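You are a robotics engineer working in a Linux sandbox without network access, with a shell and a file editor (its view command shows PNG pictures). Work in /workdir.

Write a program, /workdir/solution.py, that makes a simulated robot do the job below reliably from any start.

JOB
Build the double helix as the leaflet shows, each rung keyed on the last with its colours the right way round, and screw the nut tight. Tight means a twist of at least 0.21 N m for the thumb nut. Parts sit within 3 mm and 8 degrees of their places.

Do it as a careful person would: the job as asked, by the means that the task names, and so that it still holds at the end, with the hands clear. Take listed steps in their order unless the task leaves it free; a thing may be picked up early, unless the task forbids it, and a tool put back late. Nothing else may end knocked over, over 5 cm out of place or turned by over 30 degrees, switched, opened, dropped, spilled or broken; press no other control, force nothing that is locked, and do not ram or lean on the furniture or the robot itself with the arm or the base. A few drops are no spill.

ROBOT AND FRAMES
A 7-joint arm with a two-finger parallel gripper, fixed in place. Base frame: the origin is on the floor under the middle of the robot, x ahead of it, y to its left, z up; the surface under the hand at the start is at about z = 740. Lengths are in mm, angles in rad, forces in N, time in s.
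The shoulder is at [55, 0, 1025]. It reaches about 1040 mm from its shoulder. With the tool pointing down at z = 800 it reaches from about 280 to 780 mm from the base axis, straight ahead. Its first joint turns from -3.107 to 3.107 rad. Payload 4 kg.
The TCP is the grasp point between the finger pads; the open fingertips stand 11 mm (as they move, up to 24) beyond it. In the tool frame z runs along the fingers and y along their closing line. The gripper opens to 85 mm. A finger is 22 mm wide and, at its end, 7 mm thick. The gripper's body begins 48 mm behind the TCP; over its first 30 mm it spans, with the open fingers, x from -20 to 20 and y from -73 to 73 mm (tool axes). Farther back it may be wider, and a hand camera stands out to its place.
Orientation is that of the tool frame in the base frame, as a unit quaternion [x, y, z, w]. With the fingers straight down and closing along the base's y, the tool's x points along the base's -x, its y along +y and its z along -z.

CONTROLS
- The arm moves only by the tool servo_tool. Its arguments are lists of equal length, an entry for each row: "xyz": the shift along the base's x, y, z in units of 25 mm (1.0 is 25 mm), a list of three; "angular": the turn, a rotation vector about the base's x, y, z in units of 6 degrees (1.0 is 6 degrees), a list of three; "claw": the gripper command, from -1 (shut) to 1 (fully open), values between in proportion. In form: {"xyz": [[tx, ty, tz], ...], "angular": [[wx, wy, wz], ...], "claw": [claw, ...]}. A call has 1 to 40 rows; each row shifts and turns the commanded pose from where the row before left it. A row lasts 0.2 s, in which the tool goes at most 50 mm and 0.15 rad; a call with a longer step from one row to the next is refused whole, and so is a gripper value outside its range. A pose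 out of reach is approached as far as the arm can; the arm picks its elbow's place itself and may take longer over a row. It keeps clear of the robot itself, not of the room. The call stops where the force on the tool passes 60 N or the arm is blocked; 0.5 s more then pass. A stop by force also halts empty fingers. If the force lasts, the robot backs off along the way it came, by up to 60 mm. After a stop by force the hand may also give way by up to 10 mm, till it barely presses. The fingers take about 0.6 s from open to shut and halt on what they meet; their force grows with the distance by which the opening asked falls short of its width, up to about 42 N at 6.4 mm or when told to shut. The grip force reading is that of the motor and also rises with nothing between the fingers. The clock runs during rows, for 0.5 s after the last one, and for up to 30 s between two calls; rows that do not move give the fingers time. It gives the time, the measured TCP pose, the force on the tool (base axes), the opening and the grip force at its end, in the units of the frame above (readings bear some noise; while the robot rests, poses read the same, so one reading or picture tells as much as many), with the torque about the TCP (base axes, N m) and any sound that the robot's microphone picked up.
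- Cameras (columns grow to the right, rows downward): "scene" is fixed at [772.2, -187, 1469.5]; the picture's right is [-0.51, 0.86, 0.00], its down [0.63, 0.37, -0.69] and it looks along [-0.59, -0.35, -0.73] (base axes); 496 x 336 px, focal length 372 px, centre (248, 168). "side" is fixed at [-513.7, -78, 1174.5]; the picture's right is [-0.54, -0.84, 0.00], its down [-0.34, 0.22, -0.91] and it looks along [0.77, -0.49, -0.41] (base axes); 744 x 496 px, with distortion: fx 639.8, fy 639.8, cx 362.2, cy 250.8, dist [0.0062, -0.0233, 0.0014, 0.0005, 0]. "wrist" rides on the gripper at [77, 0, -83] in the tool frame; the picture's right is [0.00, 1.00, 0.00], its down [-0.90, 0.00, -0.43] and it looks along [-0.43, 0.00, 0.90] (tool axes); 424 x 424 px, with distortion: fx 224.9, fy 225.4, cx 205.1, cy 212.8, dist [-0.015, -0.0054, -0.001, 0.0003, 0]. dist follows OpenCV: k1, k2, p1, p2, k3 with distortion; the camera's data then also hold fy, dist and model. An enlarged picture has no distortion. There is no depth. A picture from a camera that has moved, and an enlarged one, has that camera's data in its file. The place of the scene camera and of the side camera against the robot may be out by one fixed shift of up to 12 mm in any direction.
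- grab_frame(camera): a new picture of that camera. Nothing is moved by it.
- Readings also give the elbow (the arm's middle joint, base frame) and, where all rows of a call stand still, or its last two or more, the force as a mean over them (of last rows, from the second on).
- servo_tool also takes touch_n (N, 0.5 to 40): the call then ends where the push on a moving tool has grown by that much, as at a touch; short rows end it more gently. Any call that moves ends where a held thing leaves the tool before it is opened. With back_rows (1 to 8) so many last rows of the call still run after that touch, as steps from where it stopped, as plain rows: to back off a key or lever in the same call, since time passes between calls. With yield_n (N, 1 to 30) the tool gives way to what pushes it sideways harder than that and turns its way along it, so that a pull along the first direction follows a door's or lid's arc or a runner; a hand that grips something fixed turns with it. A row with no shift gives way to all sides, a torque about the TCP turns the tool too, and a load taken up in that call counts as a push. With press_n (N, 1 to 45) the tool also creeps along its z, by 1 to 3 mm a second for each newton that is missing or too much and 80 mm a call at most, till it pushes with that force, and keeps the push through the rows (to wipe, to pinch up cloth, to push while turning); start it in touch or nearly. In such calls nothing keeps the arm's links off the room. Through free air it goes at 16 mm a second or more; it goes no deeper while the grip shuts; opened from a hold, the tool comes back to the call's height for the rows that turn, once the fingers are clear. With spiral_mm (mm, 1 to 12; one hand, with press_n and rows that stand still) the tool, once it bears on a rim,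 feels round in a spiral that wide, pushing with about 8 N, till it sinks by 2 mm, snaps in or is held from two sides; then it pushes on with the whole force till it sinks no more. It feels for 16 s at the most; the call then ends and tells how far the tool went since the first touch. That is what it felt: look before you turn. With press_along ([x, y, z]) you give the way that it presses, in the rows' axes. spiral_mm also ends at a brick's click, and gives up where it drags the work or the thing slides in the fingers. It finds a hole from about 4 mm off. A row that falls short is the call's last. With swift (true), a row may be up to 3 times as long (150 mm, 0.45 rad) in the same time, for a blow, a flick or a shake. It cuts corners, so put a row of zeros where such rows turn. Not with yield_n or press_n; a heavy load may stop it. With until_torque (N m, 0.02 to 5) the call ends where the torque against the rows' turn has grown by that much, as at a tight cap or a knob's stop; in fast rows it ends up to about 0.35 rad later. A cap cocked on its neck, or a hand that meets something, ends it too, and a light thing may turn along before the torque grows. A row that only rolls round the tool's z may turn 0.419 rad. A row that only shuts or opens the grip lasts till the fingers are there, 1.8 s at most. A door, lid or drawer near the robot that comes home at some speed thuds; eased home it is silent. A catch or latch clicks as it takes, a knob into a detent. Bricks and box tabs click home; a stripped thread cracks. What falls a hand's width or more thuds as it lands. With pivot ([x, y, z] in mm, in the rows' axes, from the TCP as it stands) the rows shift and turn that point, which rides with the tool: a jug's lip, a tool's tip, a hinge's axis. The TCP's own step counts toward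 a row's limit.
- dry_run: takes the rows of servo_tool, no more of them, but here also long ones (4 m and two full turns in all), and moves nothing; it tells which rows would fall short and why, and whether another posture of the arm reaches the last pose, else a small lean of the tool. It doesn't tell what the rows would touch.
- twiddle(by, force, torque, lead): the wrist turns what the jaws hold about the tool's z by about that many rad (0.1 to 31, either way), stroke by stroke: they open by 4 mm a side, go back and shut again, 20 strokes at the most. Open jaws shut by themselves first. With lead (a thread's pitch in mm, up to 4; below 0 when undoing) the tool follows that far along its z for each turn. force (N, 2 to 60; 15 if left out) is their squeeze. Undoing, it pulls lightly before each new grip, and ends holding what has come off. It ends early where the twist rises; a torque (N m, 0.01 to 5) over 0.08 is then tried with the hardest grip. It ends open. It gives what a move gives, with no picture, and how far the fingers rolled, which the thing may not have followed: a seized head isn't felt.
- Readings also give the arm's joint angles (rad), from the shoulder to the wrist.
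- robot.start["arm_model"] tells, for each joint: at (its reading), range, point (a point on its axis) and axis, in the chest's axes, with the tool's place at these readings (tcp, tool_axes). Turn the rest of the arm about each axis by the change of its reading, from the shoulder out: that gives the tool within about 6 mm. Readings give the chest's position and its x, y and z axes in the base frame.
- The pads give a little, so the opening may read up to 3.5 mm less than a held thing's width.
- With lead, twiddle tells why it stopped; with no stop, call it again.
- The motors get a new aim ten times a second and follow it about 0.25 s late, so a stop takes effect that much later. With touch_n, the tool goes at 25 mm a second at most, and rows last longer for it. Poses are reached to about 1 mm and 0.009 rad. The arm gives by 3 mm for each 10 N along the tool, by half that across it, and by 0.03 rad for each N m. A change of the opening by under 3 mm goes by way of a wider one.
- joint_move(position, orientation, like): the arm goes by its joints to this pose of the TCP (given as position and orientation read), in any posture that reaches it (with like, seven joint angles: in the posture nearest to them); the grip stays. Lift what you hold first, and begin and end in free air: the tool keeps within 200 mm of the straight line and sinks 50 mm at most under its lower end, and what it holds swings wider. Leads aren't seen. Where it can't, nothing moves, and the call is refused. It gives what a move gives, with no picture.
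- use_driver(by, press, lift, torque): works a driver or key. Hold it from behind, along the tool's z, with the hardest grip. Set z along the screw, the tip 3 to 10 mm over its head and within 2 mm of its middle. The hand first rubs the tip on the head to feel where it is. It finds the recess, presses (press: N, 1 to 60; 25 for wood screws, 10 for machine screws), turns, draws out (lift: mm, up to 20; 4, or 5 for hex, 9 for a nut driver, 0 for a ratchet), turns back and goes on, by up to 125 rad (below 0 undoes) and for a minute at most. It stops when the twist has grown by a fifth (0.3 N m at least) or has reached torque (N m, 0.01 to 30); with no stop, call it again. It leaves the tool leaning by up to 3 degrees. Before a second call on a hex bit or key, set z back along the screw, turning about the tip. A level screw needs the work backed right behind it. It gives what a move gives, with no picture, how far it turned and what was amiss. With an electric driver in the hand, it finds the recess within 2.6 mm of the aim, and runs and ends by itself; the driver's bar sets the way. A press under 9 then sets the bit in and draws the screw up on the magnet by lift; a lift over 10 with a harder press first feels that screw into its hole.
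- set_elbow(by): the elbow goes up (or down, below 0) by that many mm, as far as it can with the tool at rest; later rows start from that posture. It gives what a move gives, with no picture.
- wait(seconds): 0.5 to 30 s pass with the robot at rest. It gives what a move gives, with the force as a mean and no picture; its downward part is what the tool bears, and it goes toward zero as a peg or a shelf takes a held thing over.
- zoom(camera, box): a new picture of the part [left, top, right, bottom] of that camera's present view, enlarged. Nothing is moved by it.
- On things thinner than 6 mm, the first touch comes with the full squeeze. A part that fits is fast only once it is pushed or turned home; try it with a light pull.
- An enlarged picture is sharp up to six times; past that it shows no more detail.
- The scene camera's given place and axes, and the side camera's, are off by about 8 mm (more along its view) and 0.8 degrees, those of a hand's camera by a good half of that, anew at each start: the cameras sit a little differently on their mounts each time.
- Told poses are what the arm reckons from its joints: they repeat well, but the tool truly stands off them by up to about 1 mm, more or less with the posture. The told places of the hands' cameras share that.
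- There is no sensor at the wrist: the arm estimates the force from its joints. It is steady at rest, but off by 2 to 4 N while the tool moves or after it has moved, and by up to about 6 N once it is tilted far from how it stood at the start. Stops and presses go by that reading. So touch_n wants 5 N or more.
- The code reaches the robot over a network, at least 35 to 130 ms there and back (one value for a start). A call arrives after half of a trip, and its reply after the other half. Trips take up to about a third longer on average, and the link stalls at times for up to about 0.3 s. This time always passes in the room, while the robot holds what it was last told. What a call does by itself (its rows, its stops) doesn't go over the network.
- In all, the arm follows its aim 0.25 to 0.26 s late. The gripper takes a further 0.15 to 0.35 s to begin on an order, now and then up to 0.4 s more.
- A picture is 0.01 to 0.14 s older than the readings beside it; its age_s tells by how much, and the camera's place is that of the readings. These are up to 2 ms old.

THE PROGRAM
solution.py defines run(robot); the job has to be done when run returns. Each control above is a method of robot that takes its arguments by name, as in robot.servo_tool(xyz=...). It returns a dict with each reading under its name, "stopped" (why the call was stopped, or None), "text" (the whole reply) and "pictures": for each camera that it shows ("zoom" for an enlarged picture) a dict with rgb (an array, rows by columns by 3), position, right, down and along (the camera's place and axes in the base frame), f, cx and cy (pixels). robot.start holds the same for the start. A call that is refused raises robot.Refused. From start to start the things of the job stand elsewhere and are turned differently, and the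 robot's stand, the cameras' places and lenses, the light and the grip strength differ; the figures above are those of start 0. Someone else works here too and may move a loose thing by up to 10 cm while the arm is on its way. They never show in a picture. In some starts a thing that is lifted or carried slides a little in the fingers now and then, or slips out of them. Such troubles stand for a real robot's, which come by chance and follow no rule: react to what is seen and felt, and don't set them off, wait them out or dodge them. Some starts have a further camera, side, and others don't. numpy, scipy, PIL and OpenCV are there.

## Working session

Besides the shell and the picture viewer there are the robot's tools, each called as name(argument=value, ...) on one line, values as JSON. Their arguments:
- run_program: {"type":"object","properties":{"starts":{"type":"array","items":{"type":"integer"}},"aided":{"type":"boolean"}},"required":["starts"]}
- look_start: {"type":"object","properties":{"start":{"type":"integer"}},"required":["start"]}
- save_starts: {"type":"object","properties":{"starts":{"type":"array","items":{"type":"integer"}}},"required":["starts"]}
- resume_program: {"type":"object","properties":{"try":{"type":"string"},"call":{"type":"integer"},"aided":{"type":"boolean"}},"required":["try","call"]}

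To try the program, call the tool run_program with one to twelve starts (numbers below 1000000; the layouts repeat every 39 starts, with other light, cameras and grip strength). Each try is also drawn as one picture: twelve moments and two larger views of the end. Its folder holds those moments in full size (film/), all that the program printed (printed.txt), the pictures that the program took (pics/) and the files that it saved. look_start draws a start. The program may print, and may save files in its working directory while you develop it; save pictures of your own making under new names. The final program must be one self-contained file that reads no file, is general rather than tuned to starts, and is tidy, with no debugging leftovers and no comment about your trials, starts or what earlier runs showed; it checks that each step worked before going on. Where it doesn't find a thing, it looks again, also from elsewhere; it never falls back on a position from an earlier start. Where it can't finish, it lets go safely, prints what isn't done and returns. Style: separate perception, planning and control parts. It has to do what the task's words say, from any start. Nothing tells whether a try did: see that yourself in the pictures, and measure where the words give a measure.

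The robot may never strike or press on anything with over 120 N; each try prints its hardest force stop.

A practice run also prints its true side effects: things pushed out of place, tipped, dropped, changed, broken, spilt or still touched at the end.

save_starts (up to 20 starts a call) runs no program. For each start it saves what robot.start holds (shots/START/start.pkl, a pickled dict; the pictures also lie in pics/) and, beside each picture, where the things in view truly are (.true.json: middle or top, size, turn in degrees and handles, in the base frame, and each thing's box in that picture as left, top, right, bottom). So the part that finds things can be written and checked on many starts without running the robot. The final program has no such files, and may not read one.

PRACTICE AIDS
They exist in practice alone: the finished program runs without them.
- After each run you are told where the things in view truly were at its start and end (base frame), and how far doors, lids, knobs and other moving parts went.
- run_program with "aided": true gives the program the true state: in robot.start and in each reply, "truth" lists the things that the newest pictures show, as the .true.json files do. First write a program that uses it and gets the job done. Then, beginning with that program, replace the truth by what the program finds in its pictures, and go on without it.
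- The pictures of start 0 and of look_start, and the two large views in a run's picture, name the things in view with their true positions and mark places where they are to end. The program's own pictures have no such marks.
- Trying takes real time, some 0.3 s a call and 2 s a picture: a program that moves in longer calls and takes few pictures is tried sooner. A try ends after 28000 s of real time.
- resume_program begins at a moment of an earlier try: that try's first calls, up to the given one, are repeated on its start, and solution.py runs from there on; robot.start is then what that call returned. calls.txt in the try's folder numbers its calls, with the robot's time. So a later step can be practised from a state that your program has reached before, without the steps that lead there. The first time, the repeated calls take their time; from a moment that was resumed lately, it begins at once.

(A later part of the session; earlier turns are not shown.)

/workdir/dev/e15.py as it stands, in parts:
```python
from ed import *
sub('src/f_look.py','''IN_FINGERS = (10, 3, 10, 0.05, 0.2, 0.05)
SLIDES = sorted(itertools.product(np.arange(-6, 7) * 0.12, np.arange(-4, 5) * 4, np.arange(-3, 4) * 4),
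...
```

```bash
cd /workdir && cat src/g_plan.py
```

```text
# --------------------------------------------------------------------------
# Planning: grips, reach, clearance and routes
# --------------------------------------------------------------------------

LEAN = np.radians(20)       # keeps the hand's body off the rod down to the lowest seat
MOST_LEAN = np.radians(65)  # of the hand over the table
RUNG_OPENING = 30.0
NUT_OPENING = 48.0
LETTING_GO = 7.0            # how far the fingers open where they are close to the table
HOVER = 55.0                # height over a grip from which the hand looks and sets out


def tool_axes(yaw, lean=0.0):
    """Fingers down and the camera toward `yaw`; the hand's body leans that way by `lean`."""
    return turn(UP * yaw) @ turn((0, lean, 0)) @ DOWNWARD


def rung_grip(lean=LEAN):
    """The tool's pose on a rung's +x arm, between the hub and the purple ball."""
    axes = tool_axes(0, lean)
    tips = np.array([28 - 9 * lean, 0, 2.5 + 11 * abs(np.sin(lean))])
    return Pose(tips - fingertip(ARM_WIDTH) * axes[:, 2], axes)


def nut_grip(yaw, lean=0.0):
    """The tool's pose on the nut, with the pads' middle line through the middle of the knob."""
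    axes = tool_axes(yaw, lean)
    beyond = (9.0 - 11 * abs(np.sin(lean))) / np.cos(lean)
    return Pose(UP * 12 - (fingertip(NUT_WIDTH) - beyond) * axes[:, 2], axes)


class Reach:
    """What the arm can do with its elbow up."""

    def __init__(self, start):
        model = start["arm_model"]
        chest = Pose(start["chest position"], np.array(start["chest axes"]).T)
        joints = chest(model["point"])
        self.shoulder = np.array([*joints[0, :2], joints[1, 2]])
        self.upper, self.fore, self.hand = (
            np.linalg.norm(a - b) for a, b in ((joints[3], joints[1]), (joints[5], joints[3]),
                                               (chest(model["tcp"]), joints[5])))
        self.longest, self.facing = self.upper + self.fore, chest.yaw

    def wrist(self, pose):
        return pose.p - self.hand * pose.R[:, 2] - self.shoulder

    def posture(self, pose):
        """Shoulder to wrist distance, the wrist's bend (all of it, and the part along the arm) and its roll."""
        wrist = self.wrist(pose)
        span = np.linalg.norm(wrist)
        corner = np.arccos(np.clip((span ** 2 + self.fore ** 2 - self.upper ** 2) / (2 * span * self.fore), -1, 1))
        pitch = np.arcsin(wrist[2] / span) - corner
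        out = heading(bearing(wrist))
        forearm = out * np.cos(pitch) + UP * np.sin(pitch)
        axis = np.cross(forearm, pose.R[:, 2])
        roll = np.arctan2(axis @ pose.R[:, 0], -axis @ pose.R[:, 1])
        return span, np.arccos(forearm @ pose.R[:, 2]), axis @ np.cross(UP, out), roll

    def easy_joints(self, pose):
        """Joint angles like those with which the arm holds that pose with its elbow up."""
        return [wrap(bearing(self.wrist(pose)) - self.facing), 0.3, 0.0, 1.5, 0.0, 1.2, self.posture(pose)[3]]

    def strain(self, pose):
        """Zero in comfort, rising toward the joints' ends, infinite beyond them."""
        span, bend, forward, roll = self.posture(pose)
        margins = np.array([(self.longest - 7 - span) / 40, (span - 275) / 50, (1.95 - bend) / 0.15,
                            (forward - 0.1) / 0.25])
        if margins.min() < 0:
            return np.inf
        return float((np.maximum(1 - margins, 0) ** 2).sum() + 0.7 * max(abs(roll) - 2.9, 0) / 0.25)

    def within(self, pose):
        """The pose, moved toward or away from the shoulder until the arm has some room left."""
        wrist = self.wrist(pose)
        radius = np.hypot(wrist[0], wrist[1])
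        near, far = (np.sqrt(max(span ** 2 - wrist[2] ** 2, 200.0 ** 2)) for span in (285, self.longest - 14))

        def at(r):
            return pose.shifted(heading(bearing(wrist)) * (r - radius))

        def overbent(r):
            return self.posture(at(r))[1] - 1.88

        best = np.clip(radius, near, far)
        return at(brentq(overbent, near, best, xtol=0.5) if overbent(near) < 0 < overbent(best) else best)

    def swing(self, a, roll, b):
        """The turn about the vertical from a to b that keeps the last joint (now at `roll`) in its range."""
        here, there = bearing(self.wrist(a)), bearing(self.wrist(b))
        target = self.posture(b)[3]
        return (wrap(there - here) + target + wrap(b.yaw - there - target)
                - roll - wrap(a.yaw - here - roll))


def hand_body(opening, load=None):
    """Spheres that enclose the hand and its load, in the tool frame."""
    half, tip = opening / 2, fingertip(opening)
    spheres = [(0, 0, z, 42) for z in (-115, -150, -190, -230)] + [(0, 0, -300, 55)]
    spheres += [(-38, 0, -92, 20), (-38, 0, -112, 20), (79, 0, -93, 24), (52, 0, -115, 14)]
    for s in (-1, 1):
        spheres += [(x, s * (half + 4), z, 7) for x in (-5, 5) for z in (tip - 6, tip - 16, tip - 26)]
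        spheres += [(x, s * (half + y), tip - z, 11) for x in (-8, 8) for y, z in ((8, 37), (21, 47), (29, 62))]
        spheres += [(0, s * (43 + 0.25 * half), -62, 22), (0, s * 20, -72, 28), (58, s * 25, -150, 28)]
    if load is not None:
        spheres += [(*load((x, 0, 12)), 16) for x in (-50, -25, 0, 25, 50)]
    return Cluster(spheres)


def rung_body():
    spheres = [(*(11 * heading(i * np.pi / 6) + UP * z), 3) for i in range(12) for z in (3, 14)]
    for end in (Pose(), HALF_TURN):
        spheres += [(*end((x, 0, 10.5)), 7.5) for x in (6, 20, 30, 40, 50)]
        spheres += [(*end(PURPLE_BALL), 6), (*end((46, 21.5, 22)), 3.5), (*end(8.5 * heading(TWIST) + UP * 16), 5)]
    return Cluster(spheres)


def nut_body():
    rings = ((8.5, 3), (13, 8), (13, 16))
    spheres = [(*(r * heading(i * np.pi / 6) + UP * z), 3) for i in range(12) for r, z in rings]
    return Cluster(spheres + [(0, 0, 9.5, 9.5)])


RUNG_BODY, NUT_BODY, LEAFLET_BODY = rung_body(), nut_body(), leaflet_body(5)
RUNG_BOX = Block.box((-58, -22, 0), (58, 22, 25))
STAND_BODY = (Drum(70, 0, 16.3), Drum(15, 0, 35), Drum(5, 0, ROD_TOP + NUT_HEIGHT))


class Thing:
    """A loose part: the nut, or a rung, whose kind is the colour of its +x arm.

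    A part counts as fallen unless it lies upright and flat on the table.
    """

    def __init__(self, kind, pose, fallen=False):
        self.kind, self.pose, self.fallen = kind, pose, fallen
        if kind == "nut":
            self.name, self.ends, self.model = "nut", ["nut"], FALLEN_NUT if fallen else NUT
            self.body, self.bounds, self.spine, self.opening = NUT_BODY, NUT_BODY, [(0, 0, 10)], NUT_OPENING
        else:
            self.name, self.ends = f"{kind} and {PARTNER[kind]} rung", [kind, PARTNER[kind]]
            self.model, self.body, self.bounds = FALLEN_RUNG if fallen else RUNG, RUNG_BODY, RUNG_BOX
            self.spine, self.opening = [(x, 0, 10) for x in range(-44, 45, 22)], RUNG_OPENING

    @property
    def middle(self):
        return self.pose(UP * 10)

    def by_arm(self, kind):
        """The part's pose with x along the arm of that colour."""
        return self.pose if kind == self.kind else self.pose @ HALF_TURN

    def width(self, load):
        """What the fingers open by when the part lies in them like that."""
        return NUT_WIDTH if self.kind == "nut" else ARM_WIDTH if abs(load.R[1, 1]) > 0.7 else ARM_HEIGHT


def grown(hull, points):
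    """The convex hull, on the table, of a hull and further points."""
    return ConvexHull([p[:2] for p in points] + ([] if hull is None else list(hull.points[hull.vertices])))


def outside(hull, points):
    """How far points lie outside a hull."""
    return (points[:, :2] @ hull.equations[:, :2].T + hull.equations[:, 2]).max(1)


class Scene:
    """What is known of the table."""

    def __init__(self):
        self.table = TABLE_Z
        self.stand = None
        self.levels = 0
        self.leaflet = None
        self.things = []
        self.spread = None
        self.ground = None

    def missing(self):
        """Whether a part that is still needed has not been seen."""
        kinds = [t.kind for t in self.things]
        return "nut" not in kinds or any(
            sum(k in pair for k in kinds) < sum(c in pair for c in STRAND[self.levels:]) for pair in PARTNER.items())

    def correct(self, place, things):
        """Let what was found at a closer look take the place of what was thought to be there."""
        self.things = things + [old for old in self.things if np.linalg.norm((old.middle - place)[:2]) > 10 and all(
            np.linalg.norm(old.middle - new.middle) > 15 for new in things)]

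    def mark_ground(self, robot_at):
        """The job's things outline the part of the table that is theirs; with the robot, the room to move in."""
        rim = [self.stand(70 * heading(angle)) for angle in range(6)]
        self.spread = grown(self.spread, [t.pose.p for t in self.things] + rim)
        board = [] if self.leaflet is None else list(self.leaflet(leaflet_point([-210, 210], 150)))
        self.ground = grown(self.spread, [robot_at] + board)

    def obstacles(self, without=(), exact=False):
        """(solid, pose) of the things on the table: their true shapes, or else generous bounds."""
        solids = [(t.body if exact else t.bounds, t.pose) for t in self.things if t not in without]
        if self.leaflet is not None:
            solids.append((LEAFLET_BODY, self.leaflet))
        if self.stand is not None and "stand" not in without:
            solids += [(drum, self.stand) for drum in STAND_BODY]
            if exact:
                solids += [(RUNG_BODY, self.stand @ seat(level)) for level in range(self.levels)]
            elif self.levels:
                solids.append((Drum(59, 0, seat(self.levels).p[2] + 9), self.stand))
        return solids

    def clearance(self, poses, opening, load=None, without=(), exact=False):
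        """The least gap between the hand, at each of the poses, and the table with the things on it."""
        body = hand_body(opening, load)
        points, radii = np.vstack([pose(body.centres) for pose in poses]), np.tile(body.radii, len(poses))
        heights = points[:, 2] - radii - self.table
        gaps = np.full(len(points), 200.0) if "table" in without else heights
        for solid, place in self.obstacles(without, exact):
            gaps = np.minimum(gaps, solid.distance(place.inv()(points)) - radii)
        if self.ground is not None:
            gaps = np.where(heights < 270, np.minimum(gaps, 150 - outside(self.ground, points) - radii), gaps)
        return gaps.reshape(len(poses), -1).min(1)


def pose_cost(scene, reach, poses, opening, without=(), exact=False):
    """How awkward it is to hold these poses: infinite if one is out of reach or touches something."""
    strain = max(reach.strain(pose) for pose in poses)
    if not np.isfinite(strain):
        return np.inf
    gap = scene.clearance(poses, opening, without=(*without, "table"), exact=exact).min()
    return strain + 2 * max(1 - gap / 25, 0) ** 2 if gap > 4 else np.inf


def route(scene, reach, a, roll, b, opening, load=None, without=()):
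    """Legs of poses from a to b: up, round the shoulder as low as is clear, and down. None if there is no way."""
    swing = reach.swing(a, roll, b)
    polar = [(np.linalg.norm(v[:2]), bearing(v)) for v in (a.p - reach.shoulder, b.p - reach.shoulder)]
    arc = wrap(polar[1][1] - polar[0][1])
    level_a, level_b = turn(-UP * a.yaw) @ a.R, turn(-UP * b.yaw) @ b.R
    lean = rotvec(level_b @ level_a.T)
    count = int(max(np.linalg.norm(b.p - a.p) / 20, abs(swing) / 0.1, np.linalg.norm(lean) / 0.1)) + 2

    def across(s, floor, inward):
        radius = polar[0][0] + s * (polar[1][0] - polar[0][0]) - inward * np.sin(np.pi * s)
        p = reach.shoulder + radius * heading(polar[0][1] + s * arc)
        climb = min(1.4 * s, 1) if b.p[2] > a.p[2] else max(1.4 * s - 0.4, 0)
        p[2] = max(floor, a.p[2] + climb * (b.p[2] - a.p[2]))
        return reach.within(Pose(p, turn(UP * (a.yaw + s * swing)) @ turn(s * lean) @ level_a))

    def column(pose, floor):
        rise = floor - pose.p[2]
        heights = np.linspace(0, rise, int(rise / 20) + 2)[1:] if rise > 0 else []
        return [reach.within(pose.raised(dz)) for dz in heights]

    ends = scene.clearance([a, b], opening, load, without)
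    lowest, best = min(a.p[2], b.p[2]), (-10, None)
    for floor in np.arange(lowest, max(lowest, scene.table + 350) + 1, 30):
        for inward in (0, 70, 140, -70):
            legs = [column(a, floor), [across(s, floor, inward) for s in np.linspace(0, 1, count)[1:]],
                    column(b, floor)[-2::-1] + [b]]
            poses = [pose for leg in legs for pose in leg]
            away = np.array([[sum(np.multiply(pose.gap(end), (1, 100))) for end in (a, b)] for pose in poses])
            wanted = np.minimum((ends - 6 + 0.1 * away).min(1), 22)
            spare = (scene.clearance(poses, opening, load, without) - wanted).min()
            if spare >= 0:
                return legs
            best = max(best, (spare, legs), key=lambda way: way[0])
    return best[1]


def stretches(scene, legs, opening, load):
    """A route as (watch, poses) pairs. Where a stand that was moved could be met, they are short and to be watched."""
    poses = [pose for leg in legs for pose in leg + leg[-1:]]
    runs, body = [(False, [])], hand_body(opening, load)
    for pose in poses:
        watch, run = runs[-1]
        exposed = scene.stand is not None and (
            Drum(115, 0, ROD_TOP - 10).distance((scene.stand.inv() @ pose)(body.centres)) < body.radii).any()
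        if exposed and (not watch or np.linalg.norm(pose.p - run[0].p) > 100):
            runs.append((True, []))
        runs[-1][1].append(pose)
    return [(watch, run) for watch, run in runs if run]


# --------------------------------------------------------------------------
# Planning: which part next, and by which end
# --------------------------------------------------------------------------

RUNG_GRIP = rung_grip()
LOOK = 45.0                 # height of a held part over the rod's tip when the stand is measured
DETOUR = 6.0                # the cost of putting a part down and taking it anew

Way = collections.namedtuple("Way", "cost kind grip opening")   # kind: the end that is held; grip: the tool's pose


def pick_cost(scene, reach, thing, grip, opening=None):
    return pose_cost(scene, reach, [grip, reach.within(grip.raised(HOVER))], opening or thing.opening, (thing,))


def ways_to_take(reach, thing, colour):
    """Ways to take a part that lies upright; one that does not suit the rod costs a detour."""
    if thing.kind == "nut":
        grips = [(lean, thing.pose @ nut_grip(flat, lean))
                 for flat in np.radians(np.arange(15, 360, 30)) for lean in (0, -0.2, -0.4, -0.55)]
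        return [Way(0.1 * abs(reach.posture(grip)[3]) + (DETOUR - lean) * (lean < 0), "nut", grip, NUT_OPENING)
                for lean, grip in grips]
    return [Way(0, colour, thing.by_arm(colour) @ RUNG_GRIP, RUNG_OPENING)] + [
        Way(DETOUR + abs(lean - LEAN) + 0.5 * k, kind, thing.by_arm(kind) @ rung_grip(lean) @ roll, RUNG_OPENING)
        for kind in thing.ends for lean in (LEAN, 0, -LEAN) for k, roll in enumerate((Pose(), HALF_TURN))]


def short_of(thing, grip, distance):
    """A pose on the hand's way to a grip: from above, or along the fingers for a fallen part."""
    return grip.shifted(distance * (-grip.R[:, 2] if thing.fallen else UP))


def awkward_cost(scene, reach, thing, grip, opening):
    """The cost of a grip that may come very close to the table and may even brush other things."""
    poses = [short_of(thing, grip, d) for d in (0, 12, 30)] + [reach.within(short_of(thing, grip, HOVER))]
    height = grip.p[2] - scene.table - hand_body(opening).extent(-grip.R[2])
    gap = scene.clearance(poses, opening, without=(thing, "table"), exact=True).min()
    if height < 0 or gap < -3:
        return np.inf
    return max(reach.strain(pose) for pose in poses) + max(1 - min(gap, height) / 6, 0) + max(-gap, 0)


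def awkward_ways(thing):
    """Ways to take a fallen or hemmed-in part from any side; the cheapest lets it be set down the most upright."""
    if thing.kind == "nut":
        holds = [Pose(UP * 12, tool_axes(flat, lean)) @ Pose(UP * (5 - fingertip(NUT_WIDTH)))
                 for flat in np.radians(np.arange(15, 180, 30)) for lean in np.radians(np.arange(0, 360, 15))]
    else:
        holds = [rung_grip(lean) for lean in (LEAN, 0, -LEAN)]
        holds += [rolled(np.pi) @ rung_grip(lean) for lean in (0, LEAN, 0.7, 0.85, 1.0)]
        holds += [rolled(side * np.pi / 2) @ rung_grip(lean).shifted((2, 0, 3))
                  for side, lean in ((-1, 0), (1, 0), (1, LEAN), (1, 0.7))]
    ways = []
    for kind, hold, roll, shallow in itertools.product(thing.ends, holds, (Pose(), HALF_TURN), (0, 2.5, 5)):
        hold = hold @ roll @ Pose(-UP * shallow)
        grip, load = thing.by_arm(kind) @ hold, hold.inv()
        if grip.R[2, 2] < -0.45 and abs(grip.R[2, 1]) < 0.75:
            cost = 1.5 * DETOUR + 4 * set_down(thing, load).slant + 0.5 * grip.tilt + 0.04 * shallow ** 2
            ways += [Way(cost + 0.5 * k, kind, grip, thing.width(load) + room) for k, room in enumerate((14, 6))]
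    return ways


def set_down(part, load, steepest=MOST_LEAN):
    """The pose over a spot in which to let a held part go: as upright as it gets before the hand meets the table.

    From there it drops onto its underside, or at least onto the next side on the way to it.
    """
    leans, sides = (a.ravel() for a in np.meshgrid(np.arange(0, steepest, 0.05), np.radians(np.arange(0, 360, 15))))
    cone = np.c_[np.sin(leans) * np.cos(sides), np.sin(leans) * np.sin(sides), np.cos(leans)]
    downs = np.vstack([-load.R[:, 2], cone])
    ups = -downs @ load.R
    depths = part.body.extent(-ups)
    drops = np.maximum(hand_body(part.width(load) + LETTING_GO).extent(downs) - downs @ load.p - depths, 0)
    slants = np.arccos(np.clip(ups[:, 2], -1, 1))
    barred = (drops > 5) | (depths + 10 * ups[:, 2] > 40) | (downs[:, 2] < np.cos(steepest))
    best = np.argmin(slants + 0.02 * drops + 10 * barred)
    axes = turn(unit(np.cross(ups[best], UP)) * slants[best])
    axes = turn(-UP * bearing(axes[:, 0])) @ axes
    return Pose(UP * (depths[best] + drops[best]) - axes[:, 2] * (10, 10, 0), axes)


def lined_up(reach, thing, way, tool):
    """Whether the tool, at that pose, can go straight on to take the part that way."""
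    return reach.within(short_of(thing, way.grip, HOVER)).near(tool, 25, 0.3)


def best_grip(scene, reach, thing, colour, tool=None):
    """The cheapest of the ways to take a part, best by its arm of that colour; its cost is infinite if none works.

    With the tool's pose given, the ways for which it is lined up are preferred.
    """

    def cheapest(ways, cost_of):
        best = Way(np.inf, None, None, None)
        if tool is not None:
            ways = [way._replace(cost=way.cost + 1.5 * (not lined_up(reach, thing, way, tool))) for way in ways]
        for way in sorted(ways, key=lambda way: way.cost):
            if way.cost < best.cost:
                cost = way.cost + cost_of(scene, reach, thing, way.grip, way.opening)
                best = way._replace(cost=cost) if cost < best.cost else best
        return best

    best = cheapest([] if thing.fallen else ways_to_take(reach, thing, colour), pick_cost)
    return best if best.grip is not None else cheapest(awkward_ways(thing), awkward_cost)


def fit_for_rod(part, load):
    """Whether a part lies in the fingers well enough to be carried to its place on the rod."""
    tool = load.inv()
    if part.kind == "nut":
        return load.tilt < 0.05 and np.linalg.norm(load(UP * 12)[:2]) < 1.5 and load.p[2] < 32
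    x, _, z = tool(UP * 18) - RUNG_GRIP(UP * 18)
    return abs(x) < 5 and -3.5 < z < 6 and tool.tilt > LEAN - 0.06 and tool.gap(RUNG_GRIP)[1] < 0.2


def carry_cost(scene, reach, place):
    """How awkward it is to carry a rung by its +x arm between the rod's tip and that place."""
    low = place @ RUNG_GRIP
    high = low.raised(scene.stand.p[2] + ROD_TOP + 12 - place.p[2])
    return pose_cost(scene, reach, [low, low.raised(45), high], 24, ("stand",))


def thread_cost(scene, reach, level, colour):
    return carry_cost(scene, reach, scene.stand @ strand_end(level, colour))


def work_cost(scene, reach):
    """How awkward the worst of the remaining parts is to put on, with the stand where it is."""
    bare = copy.copy(scene)
    bare.things = []
    nut = nut_grip(bearing(scene.stand.p - reach.shoulder)).shifted(scene.stand(UP * (ROD_TOP + 12)))
    return max([reach.strain(nut)] + [min(thread_cost(bare, reach, level, colour) for colour in (own, PARTNER[own]))
                                      for level, own in enumerate(STRAND) if level >= scene.levels])


def stand_is_workable(scene, reach):
    return work_cost(scene, reach) < 1.5 and reach.posture(
        nut_grip(0).shifted(scene.stand(UP * (ROD_TOP + 12))))[0] < reach.longest - 12


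def stand_place(scene, reach):
    """The nearest place for the stand at which the hand can work on it, best with nothing in the way."""
    trial, options = copy.copy(scene), []
    inward = bearing(reach.shoulder - scene.stand.p)
    for distance in range(12, 121, 12):
        for side in np.radians(np.arange(0, 360, 30)):
            margin = scene.stand.shifted((distance - 6) * heading(inward + side))
            trial.stand = margin
            if outside(scene.spread, margin.p[None])[0] < -30 and stand_is_workable(trial, reach):
                place = scene.stand.shifted(distance * heading(inward + side))
                crowd = sum(np.linalg.norm((t.pose(t.spine) - place.p)[:, :2], axis=1).min() < 92 for t in scene.things)
                options.append((crowd + distance / 20 + 0.1 * abs(wrap(side)), place))
        if options and distance >= 36:
            break
    return min(options, key=lambda option: option[0], default=(0, None))[1]


def rod_grip(scene, reach, shift):
    """The tool's pose on the rod for sliding the stand by `shift`, or None.

    So that the stand does not tip, the grip is low, and best with the fingers closing along the way.
    """
    height = min(seat(scene.levels).p[2] + 30, ROD_TOP - 3)

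    def cost(grip):
        poses = [reach.within(grip @ Pose(-UP * 45)), grip, grip.shifted(shift)]
        tipping = height / 100 * abs(heading(grip.yaw) @ unit(shift))
        return tipping + pose_cost(scene, reach, poses, RUNG_OPENING, ("stand",))

    best = min((Pose(scene.stand(UP * height), tool_axes(yaw, 0.65)) @ Pose(-UP * 14)
                for yaw in np.radians(np.arange(0, 360, 15))), key=cost)
    return best if np.isfinite(cost(best)) else None


def choose_rung(scene, reach):
    """The rung for the next level and the arm to carry it by, or None.

    The rungs are shared out over all open levels, so that few have to be put down in between.
    """
    rungs = [t for t in scene.things if t.kind != "nut" and not t.fallen]
    costs, ways = np.full((len(STRAND) - scene.levels, len(rungs)), 1e4), {}
    later = copy.copy(scene)
    for i, own in enumerate(STRAND[scene.levels:]):
        later.levels = scene.levels + i
        for colour in (own, PARTNER[own]):
            threading = thread_cost(later, reach, later.levels, colour)
            for j, rung in enumerate(rungs):
                if colour not in rung.ends or np.isinf(threading):
                    continue
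                if i == 0:
                    cost = 1.2 * (threading + best_grip(scene, reach, rung, colour).cost)
                else:
                    cost = threading + min(pick_cost(later, reach, rung, rung.by_arm(colour) @ RUNG_GRIP), 1.5 * DETOUR)
                if cost < costs[i, j]:
                    costs[i, j], ways[i, j] = cost, (rung, colour)
    costs[0] -= 1e4 * (costs[0] < 1e4)
    chosen = dict(zip(*linear_sum_assignment(costs)))
    return ways.get((0, chosen.get(0)))


def choose_fallen(scene, reach):
    """The fallen part that is easiest to set upright, or None."""
    costs = {thing: best_grip(scene, reach, thing, thing.kind).cost for thing in scene.things if thing.fallen}
    return min((thing for thing in costs if np.isfinite(costs[thing])), key=costs.get, default=None)


def in_the_way(scene, reach):
    """A part that can be taken and another that it alone keeps the hand from, or None."""
    free = [t for t in scene.things if best_grip(scene, reach, t, t.kind).grip is not None]
    trial = copy.copy(scene)
    for blocker, thing in itertools.product(free, [t for t in scene.things if t not in free]):
        trial.things = [t for t in scene.things if t is not blocker]
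        if best_grip(trial, reach, thing, thing.kind).grip is not None:
            return blocker, thing
    return None


def free_spot(scene, reach, thing, release, again, near, keep_off=()):
    """A bare place for a part, close to `near`, where it can be let go and taken again (tool poses over the place)."""
    ticks = np.arange(-500, 501, 20.0)
    places = np.array([(scene.stand.p[0] + x, scene.stand.p[1] + y, scene.table) for x in ticks for y in ticks])
    places = places[outside(scene.spread, places) < -10]
    radius = np.linalg.norm((places - reach.shoulder)[:, :2], axis=1)
    effort = np.linalg.norm(places - near, axis=1) / 300 + np.maximum(np.abs(radius - 520) - 70, 0) / 50
    solids = scene.obstacles((thing,)) + list(keep_off)
    options = []
    for yaw in np.arange(0, 2 * np.pi, np.pi / 6):
        points = (places[:, None] + Pose.flat((0, 0, 0), yaw)(thing.spine)).reshape(-1, 3)
        room = np.min([solid.distance(at.inv()(points)) for solid, at in solids], 0).reshape(len(places), -1).min(1)
        options += [(e + max(60 - r, 0) / 20, Pose.flat(p, yaw)) for e, r, p in zip(effort, room, places) if r > 32]
    best = (np.inf, None)
    for cost, spot in sorted(options, key=lambda o: o[0]):
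        if cost >= best[0]:
            break
        path = [spot @ release, reach.within((spot @ release).raised(HOVER))]
        cost += pose_cost(scene, reach, path, thing.opening, (thing,), exact=True)
        cost += pick_cost(scene, reach, thing, spot @ again) if cost < best[0] else 0
        best = min(best, (cost, spot), key=lambda o: o[0])
    return best[1]


def viewpoints(reach, table, middle, side):
    """Poses for looking over the table: four along an arc, from that side on, then others to fall back on."""
    places = [(0.55, 490, 500, 0), (0, 430, 500, 0.4), (0, 490, 500, 0), (-0.55, 490, 500, 0),
              (-0.3, 660, 420, 0), (0.3, 660, 420, 0), (0.8, 400, 420, 0), (0.25, 380, 420, 0),
              (-0.25, 380, 420, 0), (-0.8, 400, 420, 0), (-1.15, 520, 480, 0), (1.15, 520, 480, 0)]
    return [overlook(reach, reach.shoulder * (1, 1, 0) + radius * heading(middle + side * angle) + UP * table, *how)
            for angle, radius, *how in places]


def overlook(reach, point, height, outward=0.0):
    """A pose with the camera at that height over a point of the table, looking down or by that angle outward."""
    axes = tool_axes(bearing(point - reach.shoulder), -0.35 - outward)
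    return reach.within(Pose(point + UP * height - axes @ (77, 0, -83), axes))


def inspection_poses(scene, reach, place):
    """Poses that show a place of the table from all round."""
    spot = Pose.flat((*place[:2], scene.table), bearing(place - reach.shoulder))
    return [overlook(reach, spot((ahead, aside, 0)), 400)
            for ahead, aside in ((-60, 130), (-60, -130), (90, 0), (70, -190), (70, 190))]


def calibration_poses(reach, stand):
    """Poses over the rod that show the stand from all sides."""
    out = bearing(stand.p - reach.shoulder)
    return [reach.within(Pose(stand.p + heading(out + yaw) * (30 + 20 * lean) + UP * 290, tool_axes(out + yaw, lean)))
            for yaw, lean in ((2.4, 0.35), (1.2, 0), (0, -0.25), (-1.2, 0.1), (-2.4, 0.35))]
```

```bash
cd /workdir && cat src/0_head.py src/f_look.py src/h_control.py
```

```text
"""Build the double helix: ten keyed rungs on the stand's rod, then the thumb nut.

A rung is held by one arm with the hand leaning away from the rod, so that it can be
carried right down to its seat. All fine positions come from fitting models of the parts
to enlarged pictures of the wrist camera, which is first calibrated on the stand.

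Perception (Lookout) notes what it sees in the Scene, planning picks grips and routes
from it, and control (Hand, Builder) carries them out and checks each step.

Lengths are in mm, angles in rad, forces in N.
"""

import collections
import copy
import itertools

import cv2
import numpy as np
from scipy import ndimage
from scipy.optimize import brentq, linear_sum_assignment
from scipy.spatial import ConvexHull
from scipy.spatial.transform import Rotation

# The leaflet: the colours of one strand from the bottom up. With the label toward the
# reader it starts on the right and turns anticlockwise, seen from above.
STRAND = ("red", "green", "yellow", "blue", "blue", "red", "green", "yellow", "red", "blue")
PARTNER = {"red": "yellow", "yellow": "red", "green": "blue", "blue": "green"}
TWIST = np.radians(36)

# The kit.
TABLE_Z = 740.0
HUB_HEIGHT = 17.0
ARM_WIDTH = 14.0
ARM_HEIGHT = 9.0
COLLAR_TOP = 26.0
KEY_HEIGHT = 4.0
ROD_TOP = 214.0
NUT_HEIGHT = 19.0
NUT_WIDTH = 31.0
NUT_SEAT = COLLAR_TOP + len(STRAND) * HUB_HEIGHT + KEY_HEIGHT
THREAD_PITCH = 1.25

EDGE_CONTRAST = 0.012       # the weakest relative change per pixel that counts as an edge
SURE = 0.5                  # the share of an outline that proves a part is there
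# --------------------------------------------------------------------------
# Perception: keeping track of the parts
# --------------------------------------------------------------------------

FINE = (2, 1, 0.6, 0.4)
FREE = (10, 10, 10, 0.05, 0.05, 0.05)
UPRIGHT = (10, 10, 2, 0.003, 0.003, 0.1)
IN_FINGERS = (10, 3, 10, 0.05, 0.2, 0.05)
SLIDES = sorted(itertools.product(np.arange(-6, 7) * 0.12, np.arange(-4, 5) * 4, np.arange(-3, 4) * 4),
                key=lambda slide: np.linalg.norm(np.multiply(slide, (12, 1, 1))))
RUNG_SPAN = np.array([(-50, 0, 10), (50, 0, 10)], float)


def overlap(a, b):
    """Whether two sightings claim the same piece of table."""
    spots = [t.pose(np.multiply(t.spine, 0.7)) for t in (a, b)]
    return np.linalg.norm(spots[0][:, None] - spots[1], axis=2).min() < 19


def distinct(sightings, least=SURE):
    """The things among (thing, confidence) pairs, the surer one winning where two overlap."""
    things = []
    for thing, q in sorted(sightings, key=lambda s: -s[1]):
        if q > least and not any(overlap(thing, other) for other in things):
            things.append(thing)
    return things


class Lookout:
    """Measures parts in pictures taken from where the hand is, and notes them in the scene."""

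    def __init__(self, eyes, scene):
        self.eyes, self.scene = eyes, scene
        self.bias = None            # how far from its true place the fixed camera shows the stand

    def screens(self):
        scene, screens = self.scene, []
        if scene.stand is not None:
            screens += [(STAND, scene.stand)] + helix_screens(scene.stand, scene.levels)
        if scene.leaflet is not None:
            screens.append(([LEAFLET_BODY], scene.leaflet))
        return screens

    def rungs(self, view, centre, radius):
        """(rung, confidence) of the pairs of arms in a view, taken as rungs that lie upright."""
        found = find_rungs(view.behind(self.screens()), self.scene.table, centre, radius)
        return [(Thing(kind, Pose.flat(pose.p, pose.yaw)), q) for kind, pose, q in found]

    def stands(self, view, centre, radius):
        return find_stand(view, self.scene.table, centre, radius, self.scene.levels)

    def stand_from_afar(self):
        """The stand's pose as the fixed camera shows it, or None if the arm hides it."""
        scene, view = self.scene, self.eyes.frame("scene")
        pose, q = max(self.stands(view, scene.stand.p, 220), key=lambda f: f[1], default=(None, 0))
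        trace("afar", q, pose and (view.on_plane(view.project(pose(UP * 12)), scene.table + 12) - scene.stand.p - (0 if self.bias is None else self.bias))[:2])
        if q < 0.6:
            return None
        return Pose.flat(view.on_plane(view.project(pose(UP * 12)), scene.table + 12) - UP * 12, pose.yaw)

    def begin_watch(self):
        """Relate the fixed camera to the wrist camera, which has just found the stand."""
        seen = self.stand_from_afar()
        if seen is not None:
            self.bias = seen.p - self.scene.stand.p

    def stand_has_moved(self):
        """Whether the fixed camera shows the stand away from its place; if so, the new place is noted."""
        seen = None if self.bias is None else self.stand_from_afar()
        moved = seen is not None and np.linalg.norm(seen.p - self.bias - self.scene.stand.p) > 18
        if moved:
            self.scene.stand = seen.shifted(-self.bias)
        return moved

    def leaflet(self, views):
        """Note where the leaflet stands, from the first view that shows it well."""
        scene = self.scene
        searches = [(scene.stand.p, 450)] if scene.leaflet is None else [(scene.leaflet.p, 32), (scene.stand.p, 450)]
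        for (centre, radius), view in itertools.product(searches, views):
            pose, q = find_leaflet(view, scene.table, centre, radius)
            trace("leaflet", q, pose)
            if q > 0.75:
                scene.leaflet = Pose.flat((*pose.p[:2], scene.table), pose.yaw)
                return True
        return False

    def take_stock(self, views):
        """Note all rungs that the views show. Returns the places at which a fallen part may lie."""
        scene = self.scene
        seen = [sighting for view in views for sighting in self.rungs(view, view.pose.p, 400)]
        sure = distinct(seen)
        scene.things = sure + [t for t in scene.things if t.kind == "nut"]
        trace("stock", len(views), scene.stand, [(t.kind, t.pose) for t in scene.things])
        places = [thing.middle for thing in distinct(seen, 0) if thing not in sure]
        if len(scene.things) == len(sure):
            for view in views:
                places += dark_spots(TableMap(view.behind(self.screens()), scene.table + 12, view.pose.p, 400))[:3]
        return places

    def from_all_round(self, views, place):
        """The parts around a place, however they lie, from close-ups taken from different sides."""
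        table, things = self.scene.table, []
        found = find_fallen_rungs(views, table, place, 130)
        if not any(t.kind == "nut" and np.linalg.norm(t.middle - place) > 60 for t in self.scene.things):
            found += find_fallen_nut(views, table, place, 130)
        for kind, pose, _ in found:
            trace("all round", kind, _, pose, np.degrees(pose.slant))
            flat = pose.slant < 0.045 and abs(pose.p[2] - table) < 3
            things.append(Thing(kind, Pose.flat(pose.p, pose.yaw) if flat else pose, fallen=not flat))
        return things

    def nut(self, view, centre, radius):
        """The nut, if a close-up bears out one of the dark spots in the view."""
        spots = find_nuts(view.behind(self.screens()), self.scene.table, centre, radius)
        for pose, q in sorted(spots, key=lambda f: -f[1])[:2]:
            thing = Thing("nut", pose)
            if q > SURE and self.measure(thing):
                return thing
        return None

    def neighbours(self, centre):
        """Bring the rungs around a place up to date."""
        view = self.eyes.frame()
        fallen = [t for t in self.scene.things if t.fallen]
        seen = [t for t in distinct(self.rungs(view, centre, 230)) if not any(overlap(t, other) for other in fallen)]
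        for old in list(self.scene.things):
            new = next((t for t in seen if overlap(t, old)), None)
            if new is not None and new.kind in old.ends:
                old.pose = new.by_arm(old.kind)
                seen.remove(new)
            elif new is not None:
                self.scene.things.remove(old)
        self.scene.things += seen

    def measure(self, thing):
        """Measure a thing on the table in a close-up. Tells whether it is there and lies as it was thought to."""
        nut = thing.kind == "nut"
        view = self.eyes.close_up(thing.pose(UP * 10 if nut else RUNG_SPAN), 30 if nut else 22, self.screens())
        if thing.fallen:
            thing.pose, q = fit([view], thing.model, thing.pose, (3,) + FINE, (2, 2, 2, 0.03, 0.03, 0.03))
            trace("measure fallen", thing.kind, q, thing.pose)
            return q > SURE - 0.05
        guesses = [thing.pose @ Pose.flat(r * heading(a), 0.17 * nut * k)
                   for k, (r, a) in enumerate([(0, 0)] + [(r, a * np.pi / 3) for r in (5, 10) for a in range(6)])]
        pose, q = best_fit([view], thing.model, guesses, (4, 3) + FINE, UPRIGHT[:5] + (0.3,), 0.8)
        trace("measure", thing.kind, q, thing.pose.inv() @ pose, Palette(view).purple_share(pose))
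        if q < (0.68 if nut else 0.6) or abs(pose.p[2] - self.scene.table) > (3 if self.eyes.calibrated else 9):
            return False
        thing.pose, palette = Pose.flat(pose.p, pose.yaw), Palette(view)
        return nut or (palette.arm_colour(pose) == thing.kind and palette.purple_share(pose) > 0.3)

    def held(self, part, load):
        """The pose of the held part in the tool frame, or None if it is not in the fingers."""
        tool, shapes = self.eyes.hand.pose, part.model
        start = tool @ load
        if part.kind == "nut":
            view = self.eyes.close_up(start(UP * 10), 26)
        else:
            view = self.eyes.close_up(start([(0, 0, 17), WHITE_BALL, PURPLE_BALL]), 12)
        pose, q = fit([view], shapes, start, FINE, IN_FINGERS)
        if q < 0.65:
            view = self.eyes.close_up(tool(UP * 20), 65)
            slid = [tool @ Pose.step((x, 0, z + 18, 0, pitch, 0)) @ Pose(-UP * 18) @ load for pitch, x, z in SLIDES]
            if part.kind != "nut":
                palette = Palette(view)
                slid.sort(key=lambda guess: -palette.agreement(guess, part.kind))
            pose, q = max((pose, q), best_fit([view], shapes, slid[:40], (4, 3) + FINE, IN_FINGERS), key=lambda f: f[1])
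        trace("held", q, tool.inv() @ pose)
        return tool.inv() @ pose if q > SURE - 0.05 else None

    def stand(self, screens=()):
        """Measure the stand from its base and its tip. Returns the views and the pose, or None."""
        scene, eyes = self.scene, self.eyes
        pose = scene.stand
        loose = (10, 10, 10, 0.01, 0.01, 0.1)
        for again in (False, True):
            if again or not eyes.calibrated:
                found = self.stands(eyes.frame(screens=screens), scene.stand.p, 220)
                pose = max(found, key=lambda f: f[1], default=(pose,))[0]
            hidden = [*screens, *helix_screens(pose, scene.levels)]
            base = eyes.close_up(pose(UP * 10), 82, hidden)
            pose, q = fit([base], STAND_BASE, pose, (4, 3, 2, 1), UPRIGHT if eyes.calibrated else loose)
            if q > SURE - 0.2:
                views = [base, eyes.close_up(pose(UP * (ROD_TOP - 14)), 22, hidden)]
                pose, q = fit(views, STAND, pose, (4, 3) + FINE, UPRIGHT if eyes.calibrated else FREE)
                tip = fit(views[1:], STAND, pose, FINE[-1:], np.full(6, 1e-3))[1]
                trace("stand", q, tip, pose)
                if min(q, tip) > SURE - 0.1:
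                    scene.stand = Pose.flat(pose(UP * ROD_TOP) - UP * ROD_TOP, pose.yaw)
                    self.follow_top_rung(screens)
                    return views, pose
        return None

    def follow_top_rung(self, screens):
        """The rungs hide the label, so the topmost one has to tell if the stand has been turned."""
        scene = self.scene
        if scene.levels:
            top = scene.stand @ seat(scene.levels - 1)
            view = self.eyes.close_up(top(RUNG_SPAN), 20, [*screens, (STAND, scene.stand)])
            pose, q = fit([view], RUNG, top, (4, 3) + FINE, (1, 1, 1, 0.01, 0.01, 0.2))
            trace("top rung", q, top.inv() @ pose)
            if q > SURE and abs(wrap(pose.yaw - top.yaw)) > 0.04:
                scene.stand = Pose.flat(scene.stand.p, scene.stand.yaw + pose.yaw - top.yaw)

    def on_rod(self, place):
        """The rung at or just over a place on the stand, or None."""
        view = self.eyes.close_up(place(RUNG_SPAN), 24, [(STAND, self.scene.stand)])
        turns = sorted(np.radians(np.arange(-84, 91, 6)), key=abs)
        guesses = [place @ Pose.flat((0, 0, 0), 0.7 * yaw) for yaw in turns[:7]]
        guesses += [place @ Pose.flat(UP * KEY_HEIGHT, yaw) for yaw in turns]
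        pose, q = best_fit([view], RUNG, guesses, (3,) + FINE, (3, 3, 5, 0.05, 0.05, 0.1), 0.6)
        trace("on rod", q, place.inv() @ pose)
        colour = Palette(view).arm_colour(pose)
        return Thing(colour, pose) if q > SURE - 0.05 and colour else None

    def nut_on_rod(self):
        """The pose of the nut on the thread, or None."""
        stand = self.scene.stand
        view = self.eyes.close_up(stand(UP * (NUT_SEAT + 14)), 32)
        guesses = [Pose.flat(stand(UP * (NUT_SEAT + z)), yaw) for z in (3, 0, 7) for yaw in (0, 0.17, -0.17)]
        pose, q = best_fit([view], NUT, guesses, (3,) + FINE, (1, 1, 10, 0.03, 0.03, 0.3), 0.9)
        trace("nut on rod", q, stand.inv() @ pose)
        return pose if q > 0.68 else None
# --------------------------------------------------------------------------
# Control: the hand and the cameras
# --------------------------------------------------------------------------

class Hand:
    """Moves the tool. `aim` follows the commanded pose and `pose` the measured one."""

    def __init__(self, robot):
        self.robot, self.claw = robot, 1.0
        self.take(robot.start, anchor=True)

    def take(self, reply, anchor=False):
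        self.reply = reply
        self.pose = Pose(reply["position"], Rotation.from_quat(reply["orientation"]).as_matrix())
        self.opening, joints = reply["opening"], reply["joint angles"]
        self.roll, self.wound_up = joints[6], abs(joints[2]) > 1.2 or joints[5] < 0
        if anchor:
            self.aim = self.pose

    @property
    def pushed(self):
        """Whether the last move ran into something."""
        return "passed its limit" in (self.reply["stopped"] or "") or np.linalg.norm(self.reply["force"]) > 15

    def follow(self, poses, step=40.0, **options):
        """Go through the poses, in rows of at most `step` mm. Tells whether the last one was reached."""
        rows, last = [], self.aim
        for pose in poses:
            shift, spin = pose.p - last.p, rotvec(pose.R @ last.R.T)
            count = int(max(np.linalg.norm(shift) / step, np.linalg.norm(spin) / 0.14)) + 1
            rows += [(shift / count, spin / count)] * count
            last = pose
        for i in range(0, len(rows), 40):
            shifts, spins = (np.array(column) for column in zip(*rows[i:i + 40]))
            for shift, spin in zip(shifts, spins):
                self.aim = Pose(self.aim.p + shift, turn(spin) @ self.aim.R)
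            self.take(self.robot.servo_tool(xyz=(shifts / 25).tolist(), angular=(spins / np.radians(6)).tolist(),
                                            claw=[self.claw] * len(shifts), **options))
            if self.reply["stopped"] or "out of reach" in self.reply["text"]:
                self.aim = self.pose
                return False
            if self.pose.gap(self.aim)[0] > 6:
                return False
        return True

    def go(self, pose, step=25.0):
        return self.follow([pose], step)

    def steer(self, pose, step=10.0):
        """A move through free air; part of what the tool misses by is made up in the next move."""
        reached = self.go(pose, step)
        self.aim = Pose(self.aim.p + 0.6 * (self.pose.p - self.aim.p),
                        turn(0.4 * rotvec(self.pose.R @ self.aim.R.T)) @ self.aim.R)
        return reached

    def feel(self, pose, step, force):
        """A straight move that ends at a touch. Tells whether it got through without one."""
        start = self.aim
        if self.follow([pose], step, touch_n=force):
            return True
        if "row's line" in (self.reply["stopped"] or ""):
            way = pose.p - start.p
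            share = (self.pose.p - start.p) @ way / max(way @ way, 1e-9)
            spin = np.clip(share, 0, 1) * rotvec(pose.R @ start.R.T)
            self.aim = Pose(start.p + share * way, turn(spin) @ start.R)
        return False

    def change_posture(self, joints):
        """Keep the pose, but hold it with joint angles like these."""
        try:
            self.take(self.robot.joint_move(position=self.reply["position"], orientation=self.reply["orientation"],
                                            like=list(map(float, joints))), anchor=True)
        except self.robot.Refused as refusal:
            print(f"The arm keeps its posture: {refusal}")

    def settle(self):
        self.take(self.robot.wait(seconds=0.6), anchor=True)

    def open_to(self, opening):
        self.claw = float(np.clip(opening / 42.5 - 1, -1, 1))
        still = [[0.0, 0.0, 0.0]] * 2
        self.take(self.robot.servo_tool(xyz=still, angular=still, claw=[self.claw] * 2))

    def shut(self):
        self.open_to(0)

    def twiddle(self, by, torque):
        """Turn the nut; the fingers end open. Tells whether the twist rose to that torque."""
        self.take(self.robot.twiddle(by=by, force=15, torque=torque, lead=np.sign(by) * THREAD_PITCH), anchor=True)
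        self.claw = min(self.opening / 42.5 - 1, 1.0)
        return "torque asked for" in (self.reply["stopped"] or "")


class Eyes:
    """Takes pictures; those of the wrist camera come with the calibrated mount and the fingers' outline."""

    def __init__(self, robot, hand):
        self.robot, self.hand = robot, hand
        self.mount, self.calibrated = Pose(), False
        self.first = View(robot.start["pictures"]["wrist"])
        self.camera = hand.pose.inv() @ self.first.told

    def wrist_view(self, picture, screens):
        fingers = finger_screens(self.hand.opening, 1.0 if self.calibrated else 9.0)
        return View(picture, self.mount, [(fingers, self.hand.pose), *screens])

    def frame(self, camera="wrist", screens=()):
        picture = self.robot.grab_frame(camera=camera)["pictures"][camera]
        return self.wrist_view(picture, screens) if camera == "wrist" else View(picture)

    def close_up(self, points, margin, screens=()):
        """An enlarged picture of the wrist camera around the points, with `margin` mm to spare."""
        local = (self.hand.pose @ self.camera @ self.mount).inv()(np.atleast_2d(points))
        uv, spare = self.first.pixels(local), margin * self.first.f / np.maximum(local[:, 2:], 30)
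        low, high = (uv - spare).min(0), (uv + spare).max(0)
        size = np.array(self.first.rgb.shape[1::-1])
        side = np.clip((high - low).max(), size.max() / 6, size.min())
        corner = np.clip((low + high - side) / 2, 0, size - side)
        box = np.clip([*corner, *(corner + side)], 0, size.max()).round(1).tolist()
        return self.wrist_view(self.robot.zoom(camera="wrist", box=box)["pictures"]["zoom"], screens)
```

```bash
cd /workdir && sed -i "s#sub('src/#sub('#" dev/e15.py && PYTHONPATH=dev python dev/e15.py && diff -rq src src_v4; cat dev/boot.py; cat dev/t33.py; cat dev/t26.py
```

```text
Files src/e_detect.py and src_v4/e_detect.py differ
Only in src: e_held.py
Files src/f_look.py and src_v4/f_look.py differ
Files src/g_plan.py and src_v4/g_plan.py differ
Files src/i_job.py and src_v4/i_job.py differ
import sys,glob,json,pickle,time
sys.path.insert(0,'/workdir/dev')
from util import load
for _f in sorted(glob.glob('/workdir/src/*.py')): exec(compile(open(_f).read(),_f,'exec'))
exec(open('/workdir/dev/dbg.py').read())
def draw(view,S,pose,k=1,im=None,col=(0,0,255)):
    if im is None: im=cv2.resize(view.rgb[:,:,::-1].astype(np.uint8),None,fx=k,fy=k,interpolation=cv2.INTER_CUBIC)
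    P,_=visible_outline(S,pose.inv()(view.pose.p)); P=pose(P); P=P[view.shows(P)]
    for u in view.project(P): cv2.circle(im,tuple(np.round((u+.5)*k*8-4).astype(int)),9,col,-1,cv2.LINE_AA,3)
    return im
def truth(i):
    T={}
    for f in glob.glob(f'/workdir/shots/{i}/pics/*.true.json'):
        for t in json.load(open(f))['things']: T[(t['name'],tuple(t['centre']))]=t
    return list(T.values())
def pics_of(run):
    return [f for f in sorted(glob.glob(f'/workdir/runs/{run}*/pics/*.png'),key=lambda f:int(f.split('/')[-1].split('_')[0])) if '/000_' not in f]
class Replay:
    """fake robot that hands out the recorded pictures from an index on"""
    def __init__(s,run,k):
        s.files=pics_of(run); s.k=k; s.used=[]
        st=int(glob.glob(f'/workdir/runs/{run}*')[0].split('start')[-1])
        s.start=pickle.load(open('/workdir/shots/0/start.pkl','rb'))
        s.first=load((glob.glob(f'/workdir/runs/{run}*/pics/000_wrist.png') or [f for f in s.files if 'wrist' in f])[0])
    def next(s,key):
        f=s.files[s.k]; s.k+=1; s.used.append(f)
        assert (key=='zoom')==('zoom' in f),(key,f)
        return {'pictures':{key:load(f)}}
    def grab_frame(s,camera): return s.next(camera)
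    def zoom(s,camera,box): return s.next('zoom')
def restore(run,i):
    sn=pickle.load(open(glob.glob(f'/workdir/runs/{run}*/snaps.pkl')[0],'rb'))[i]
    rob=Replay(run,sn['pic']); hand=Hand(rob); eyes=Eyes(rob,hand); eyes.first=View(rob.first); scene=Scene()
    def dec(x):
        k=x[0]
        if k=='P': return Pose(x[1],x[2])
        if k=='T': return Thing(x[1],dec(x[2]),*x[3:])
        if k=='S': return globals()[x[1]]
        if k=='L': return [dec(y) for y in x[1]]
        if k=='V': return View(load(rob.files[x[1]]),dec(x[2]),[(finger_screens(x[4],1 if sn['cal'] else 9),dec(x[3]))] if x[3] else [])
        return x[1]
    for k in ('stand','leaflet','things'): setattr(scene,k,dec(sn[k]))
    scene.table,scene.levels=sn['table'],sn['levels']
    for k in ('spread','ground'): setattr(scene,k,None if sn[k] is None else ConvexHull(sn[k]))
    eyes.mount,eyes.calibrated=dec(sn['mount']),sn['cal']
    hand.pose,hand.aim,hand.roll,hand.opening=dec(sn['pose']),dec(sn['aim']),sn['roll'],sn['opening']
    look=Lookout(eyes,scene); args=dec(sn['args'])
    return look,sn['name'],args
exec(open('/workdir/dev/boot.py').read())
cases=pickle.load(open('/tmp/cases.pkl','rb'))
SWINGS=sorted(np.arange(-25,26)*0.03,key=abs)
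def best_supported(view,guesses,reaches):
    best=(-np.inf,None,0)
    for n,g in enumerate(guesses):
        pose,q=fit([view],RUNG,g,reaches,IN_FINGERS)
        best=max(best,(Match(view,RUNG,pose,0.4).expected*(q-0.5),pose,q),key=lambda f:f[0])
        if best[0]>45: break
    return best+(n,)
def swung(pose,tool,pivot,pitch): return Pose(pivot,turn(pitch*tool.R[:,1]))@pose.shifted(-pivot)
for c in cases:
    if c['kind']=='nut': continue
    tool,ld=Pose(*c['tool']),Pose(*c['load'])
    va,vb=[View(load(f),Pose(*c['mount']),[(finger_screens(c['opening'],1.0),tool)]) for f in c['files']]
    p0,q0=fit([va],RUNG,tool@ld,FINE,IN_FINGERS)
    pal=Palette(vb); t1=time.time()
    slid=[tool@Pose.step((x,0,z+18,0,p,0))@Pose(-UP*18)@ld for p,x,z in SLIDES]
    slid.sort(key=lambda g:-pal.purple_share(g))
    a=best_supported(vb,slid[:40],(4,3)+FINE)
    b=best_supported(vb,[swung(a[1],tool,a[1](WHITE_BALL),p) for p in SWINGS],FINE)
    t2=time.time()
    print('%-18s first %.2f | a %.2f w%3.0f n%2d %5.1f | b %.2f w%3.0f n%2d %s pur %.1f %.1fs'%(c['name'],q0,a[2],a[0],a[3],np.degrees((tool.inv()@a[1]).tilt),b[2],b[0],b[3],fmt(tool.inv()@b[1]),pal.purple_share(b[1]),t2-t1),flush=True)
exec(open('/workdir/dev/boot.py').read())
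part=Thing('red',Pose(),True)
for name,hold in [((side,round(lean,2),sh),rolled(side*np.pi/2)@rung_grip(lean).shifted((2,0,3))@Pose(-UP*sh)) for side,lean in ((-1,0),(1,0),(1,LEAN),(1,0.7)) for sh in (0,2.5,5)]:
    load=hold.inv()
    rest=set_down(part,load)
    print(name,'rest',fmt(rest),'slant %.0f com %.1f arm z %.1f'%(np.degrees(rest.slant),rest(UP*10)[2],rest((28,0,10.5))[2]), 'tool tilt %.0f'%np.degrees((rest@hold).tilt))
    # pure roll options
    out=[]
    for roll in range(25,60,5):
        R=Pose.step((0,0,0,-name[0]*np.radians(roll),0,0))
        z=part.body.extent(-R.R[2]); R=R.raised(z)
        tool=R@hold
        h=tool.p[2]-hand_body(ARM_HEIGHT+LETTING_GO).extent(-tool.R[2])
        out.append('%d:tilt%.0f gap%.1f com%.1f'%(roll,np.degrees(tool.tilt),h,R(UP*10)[2]))
    print('    ',' | '.join(out))
```

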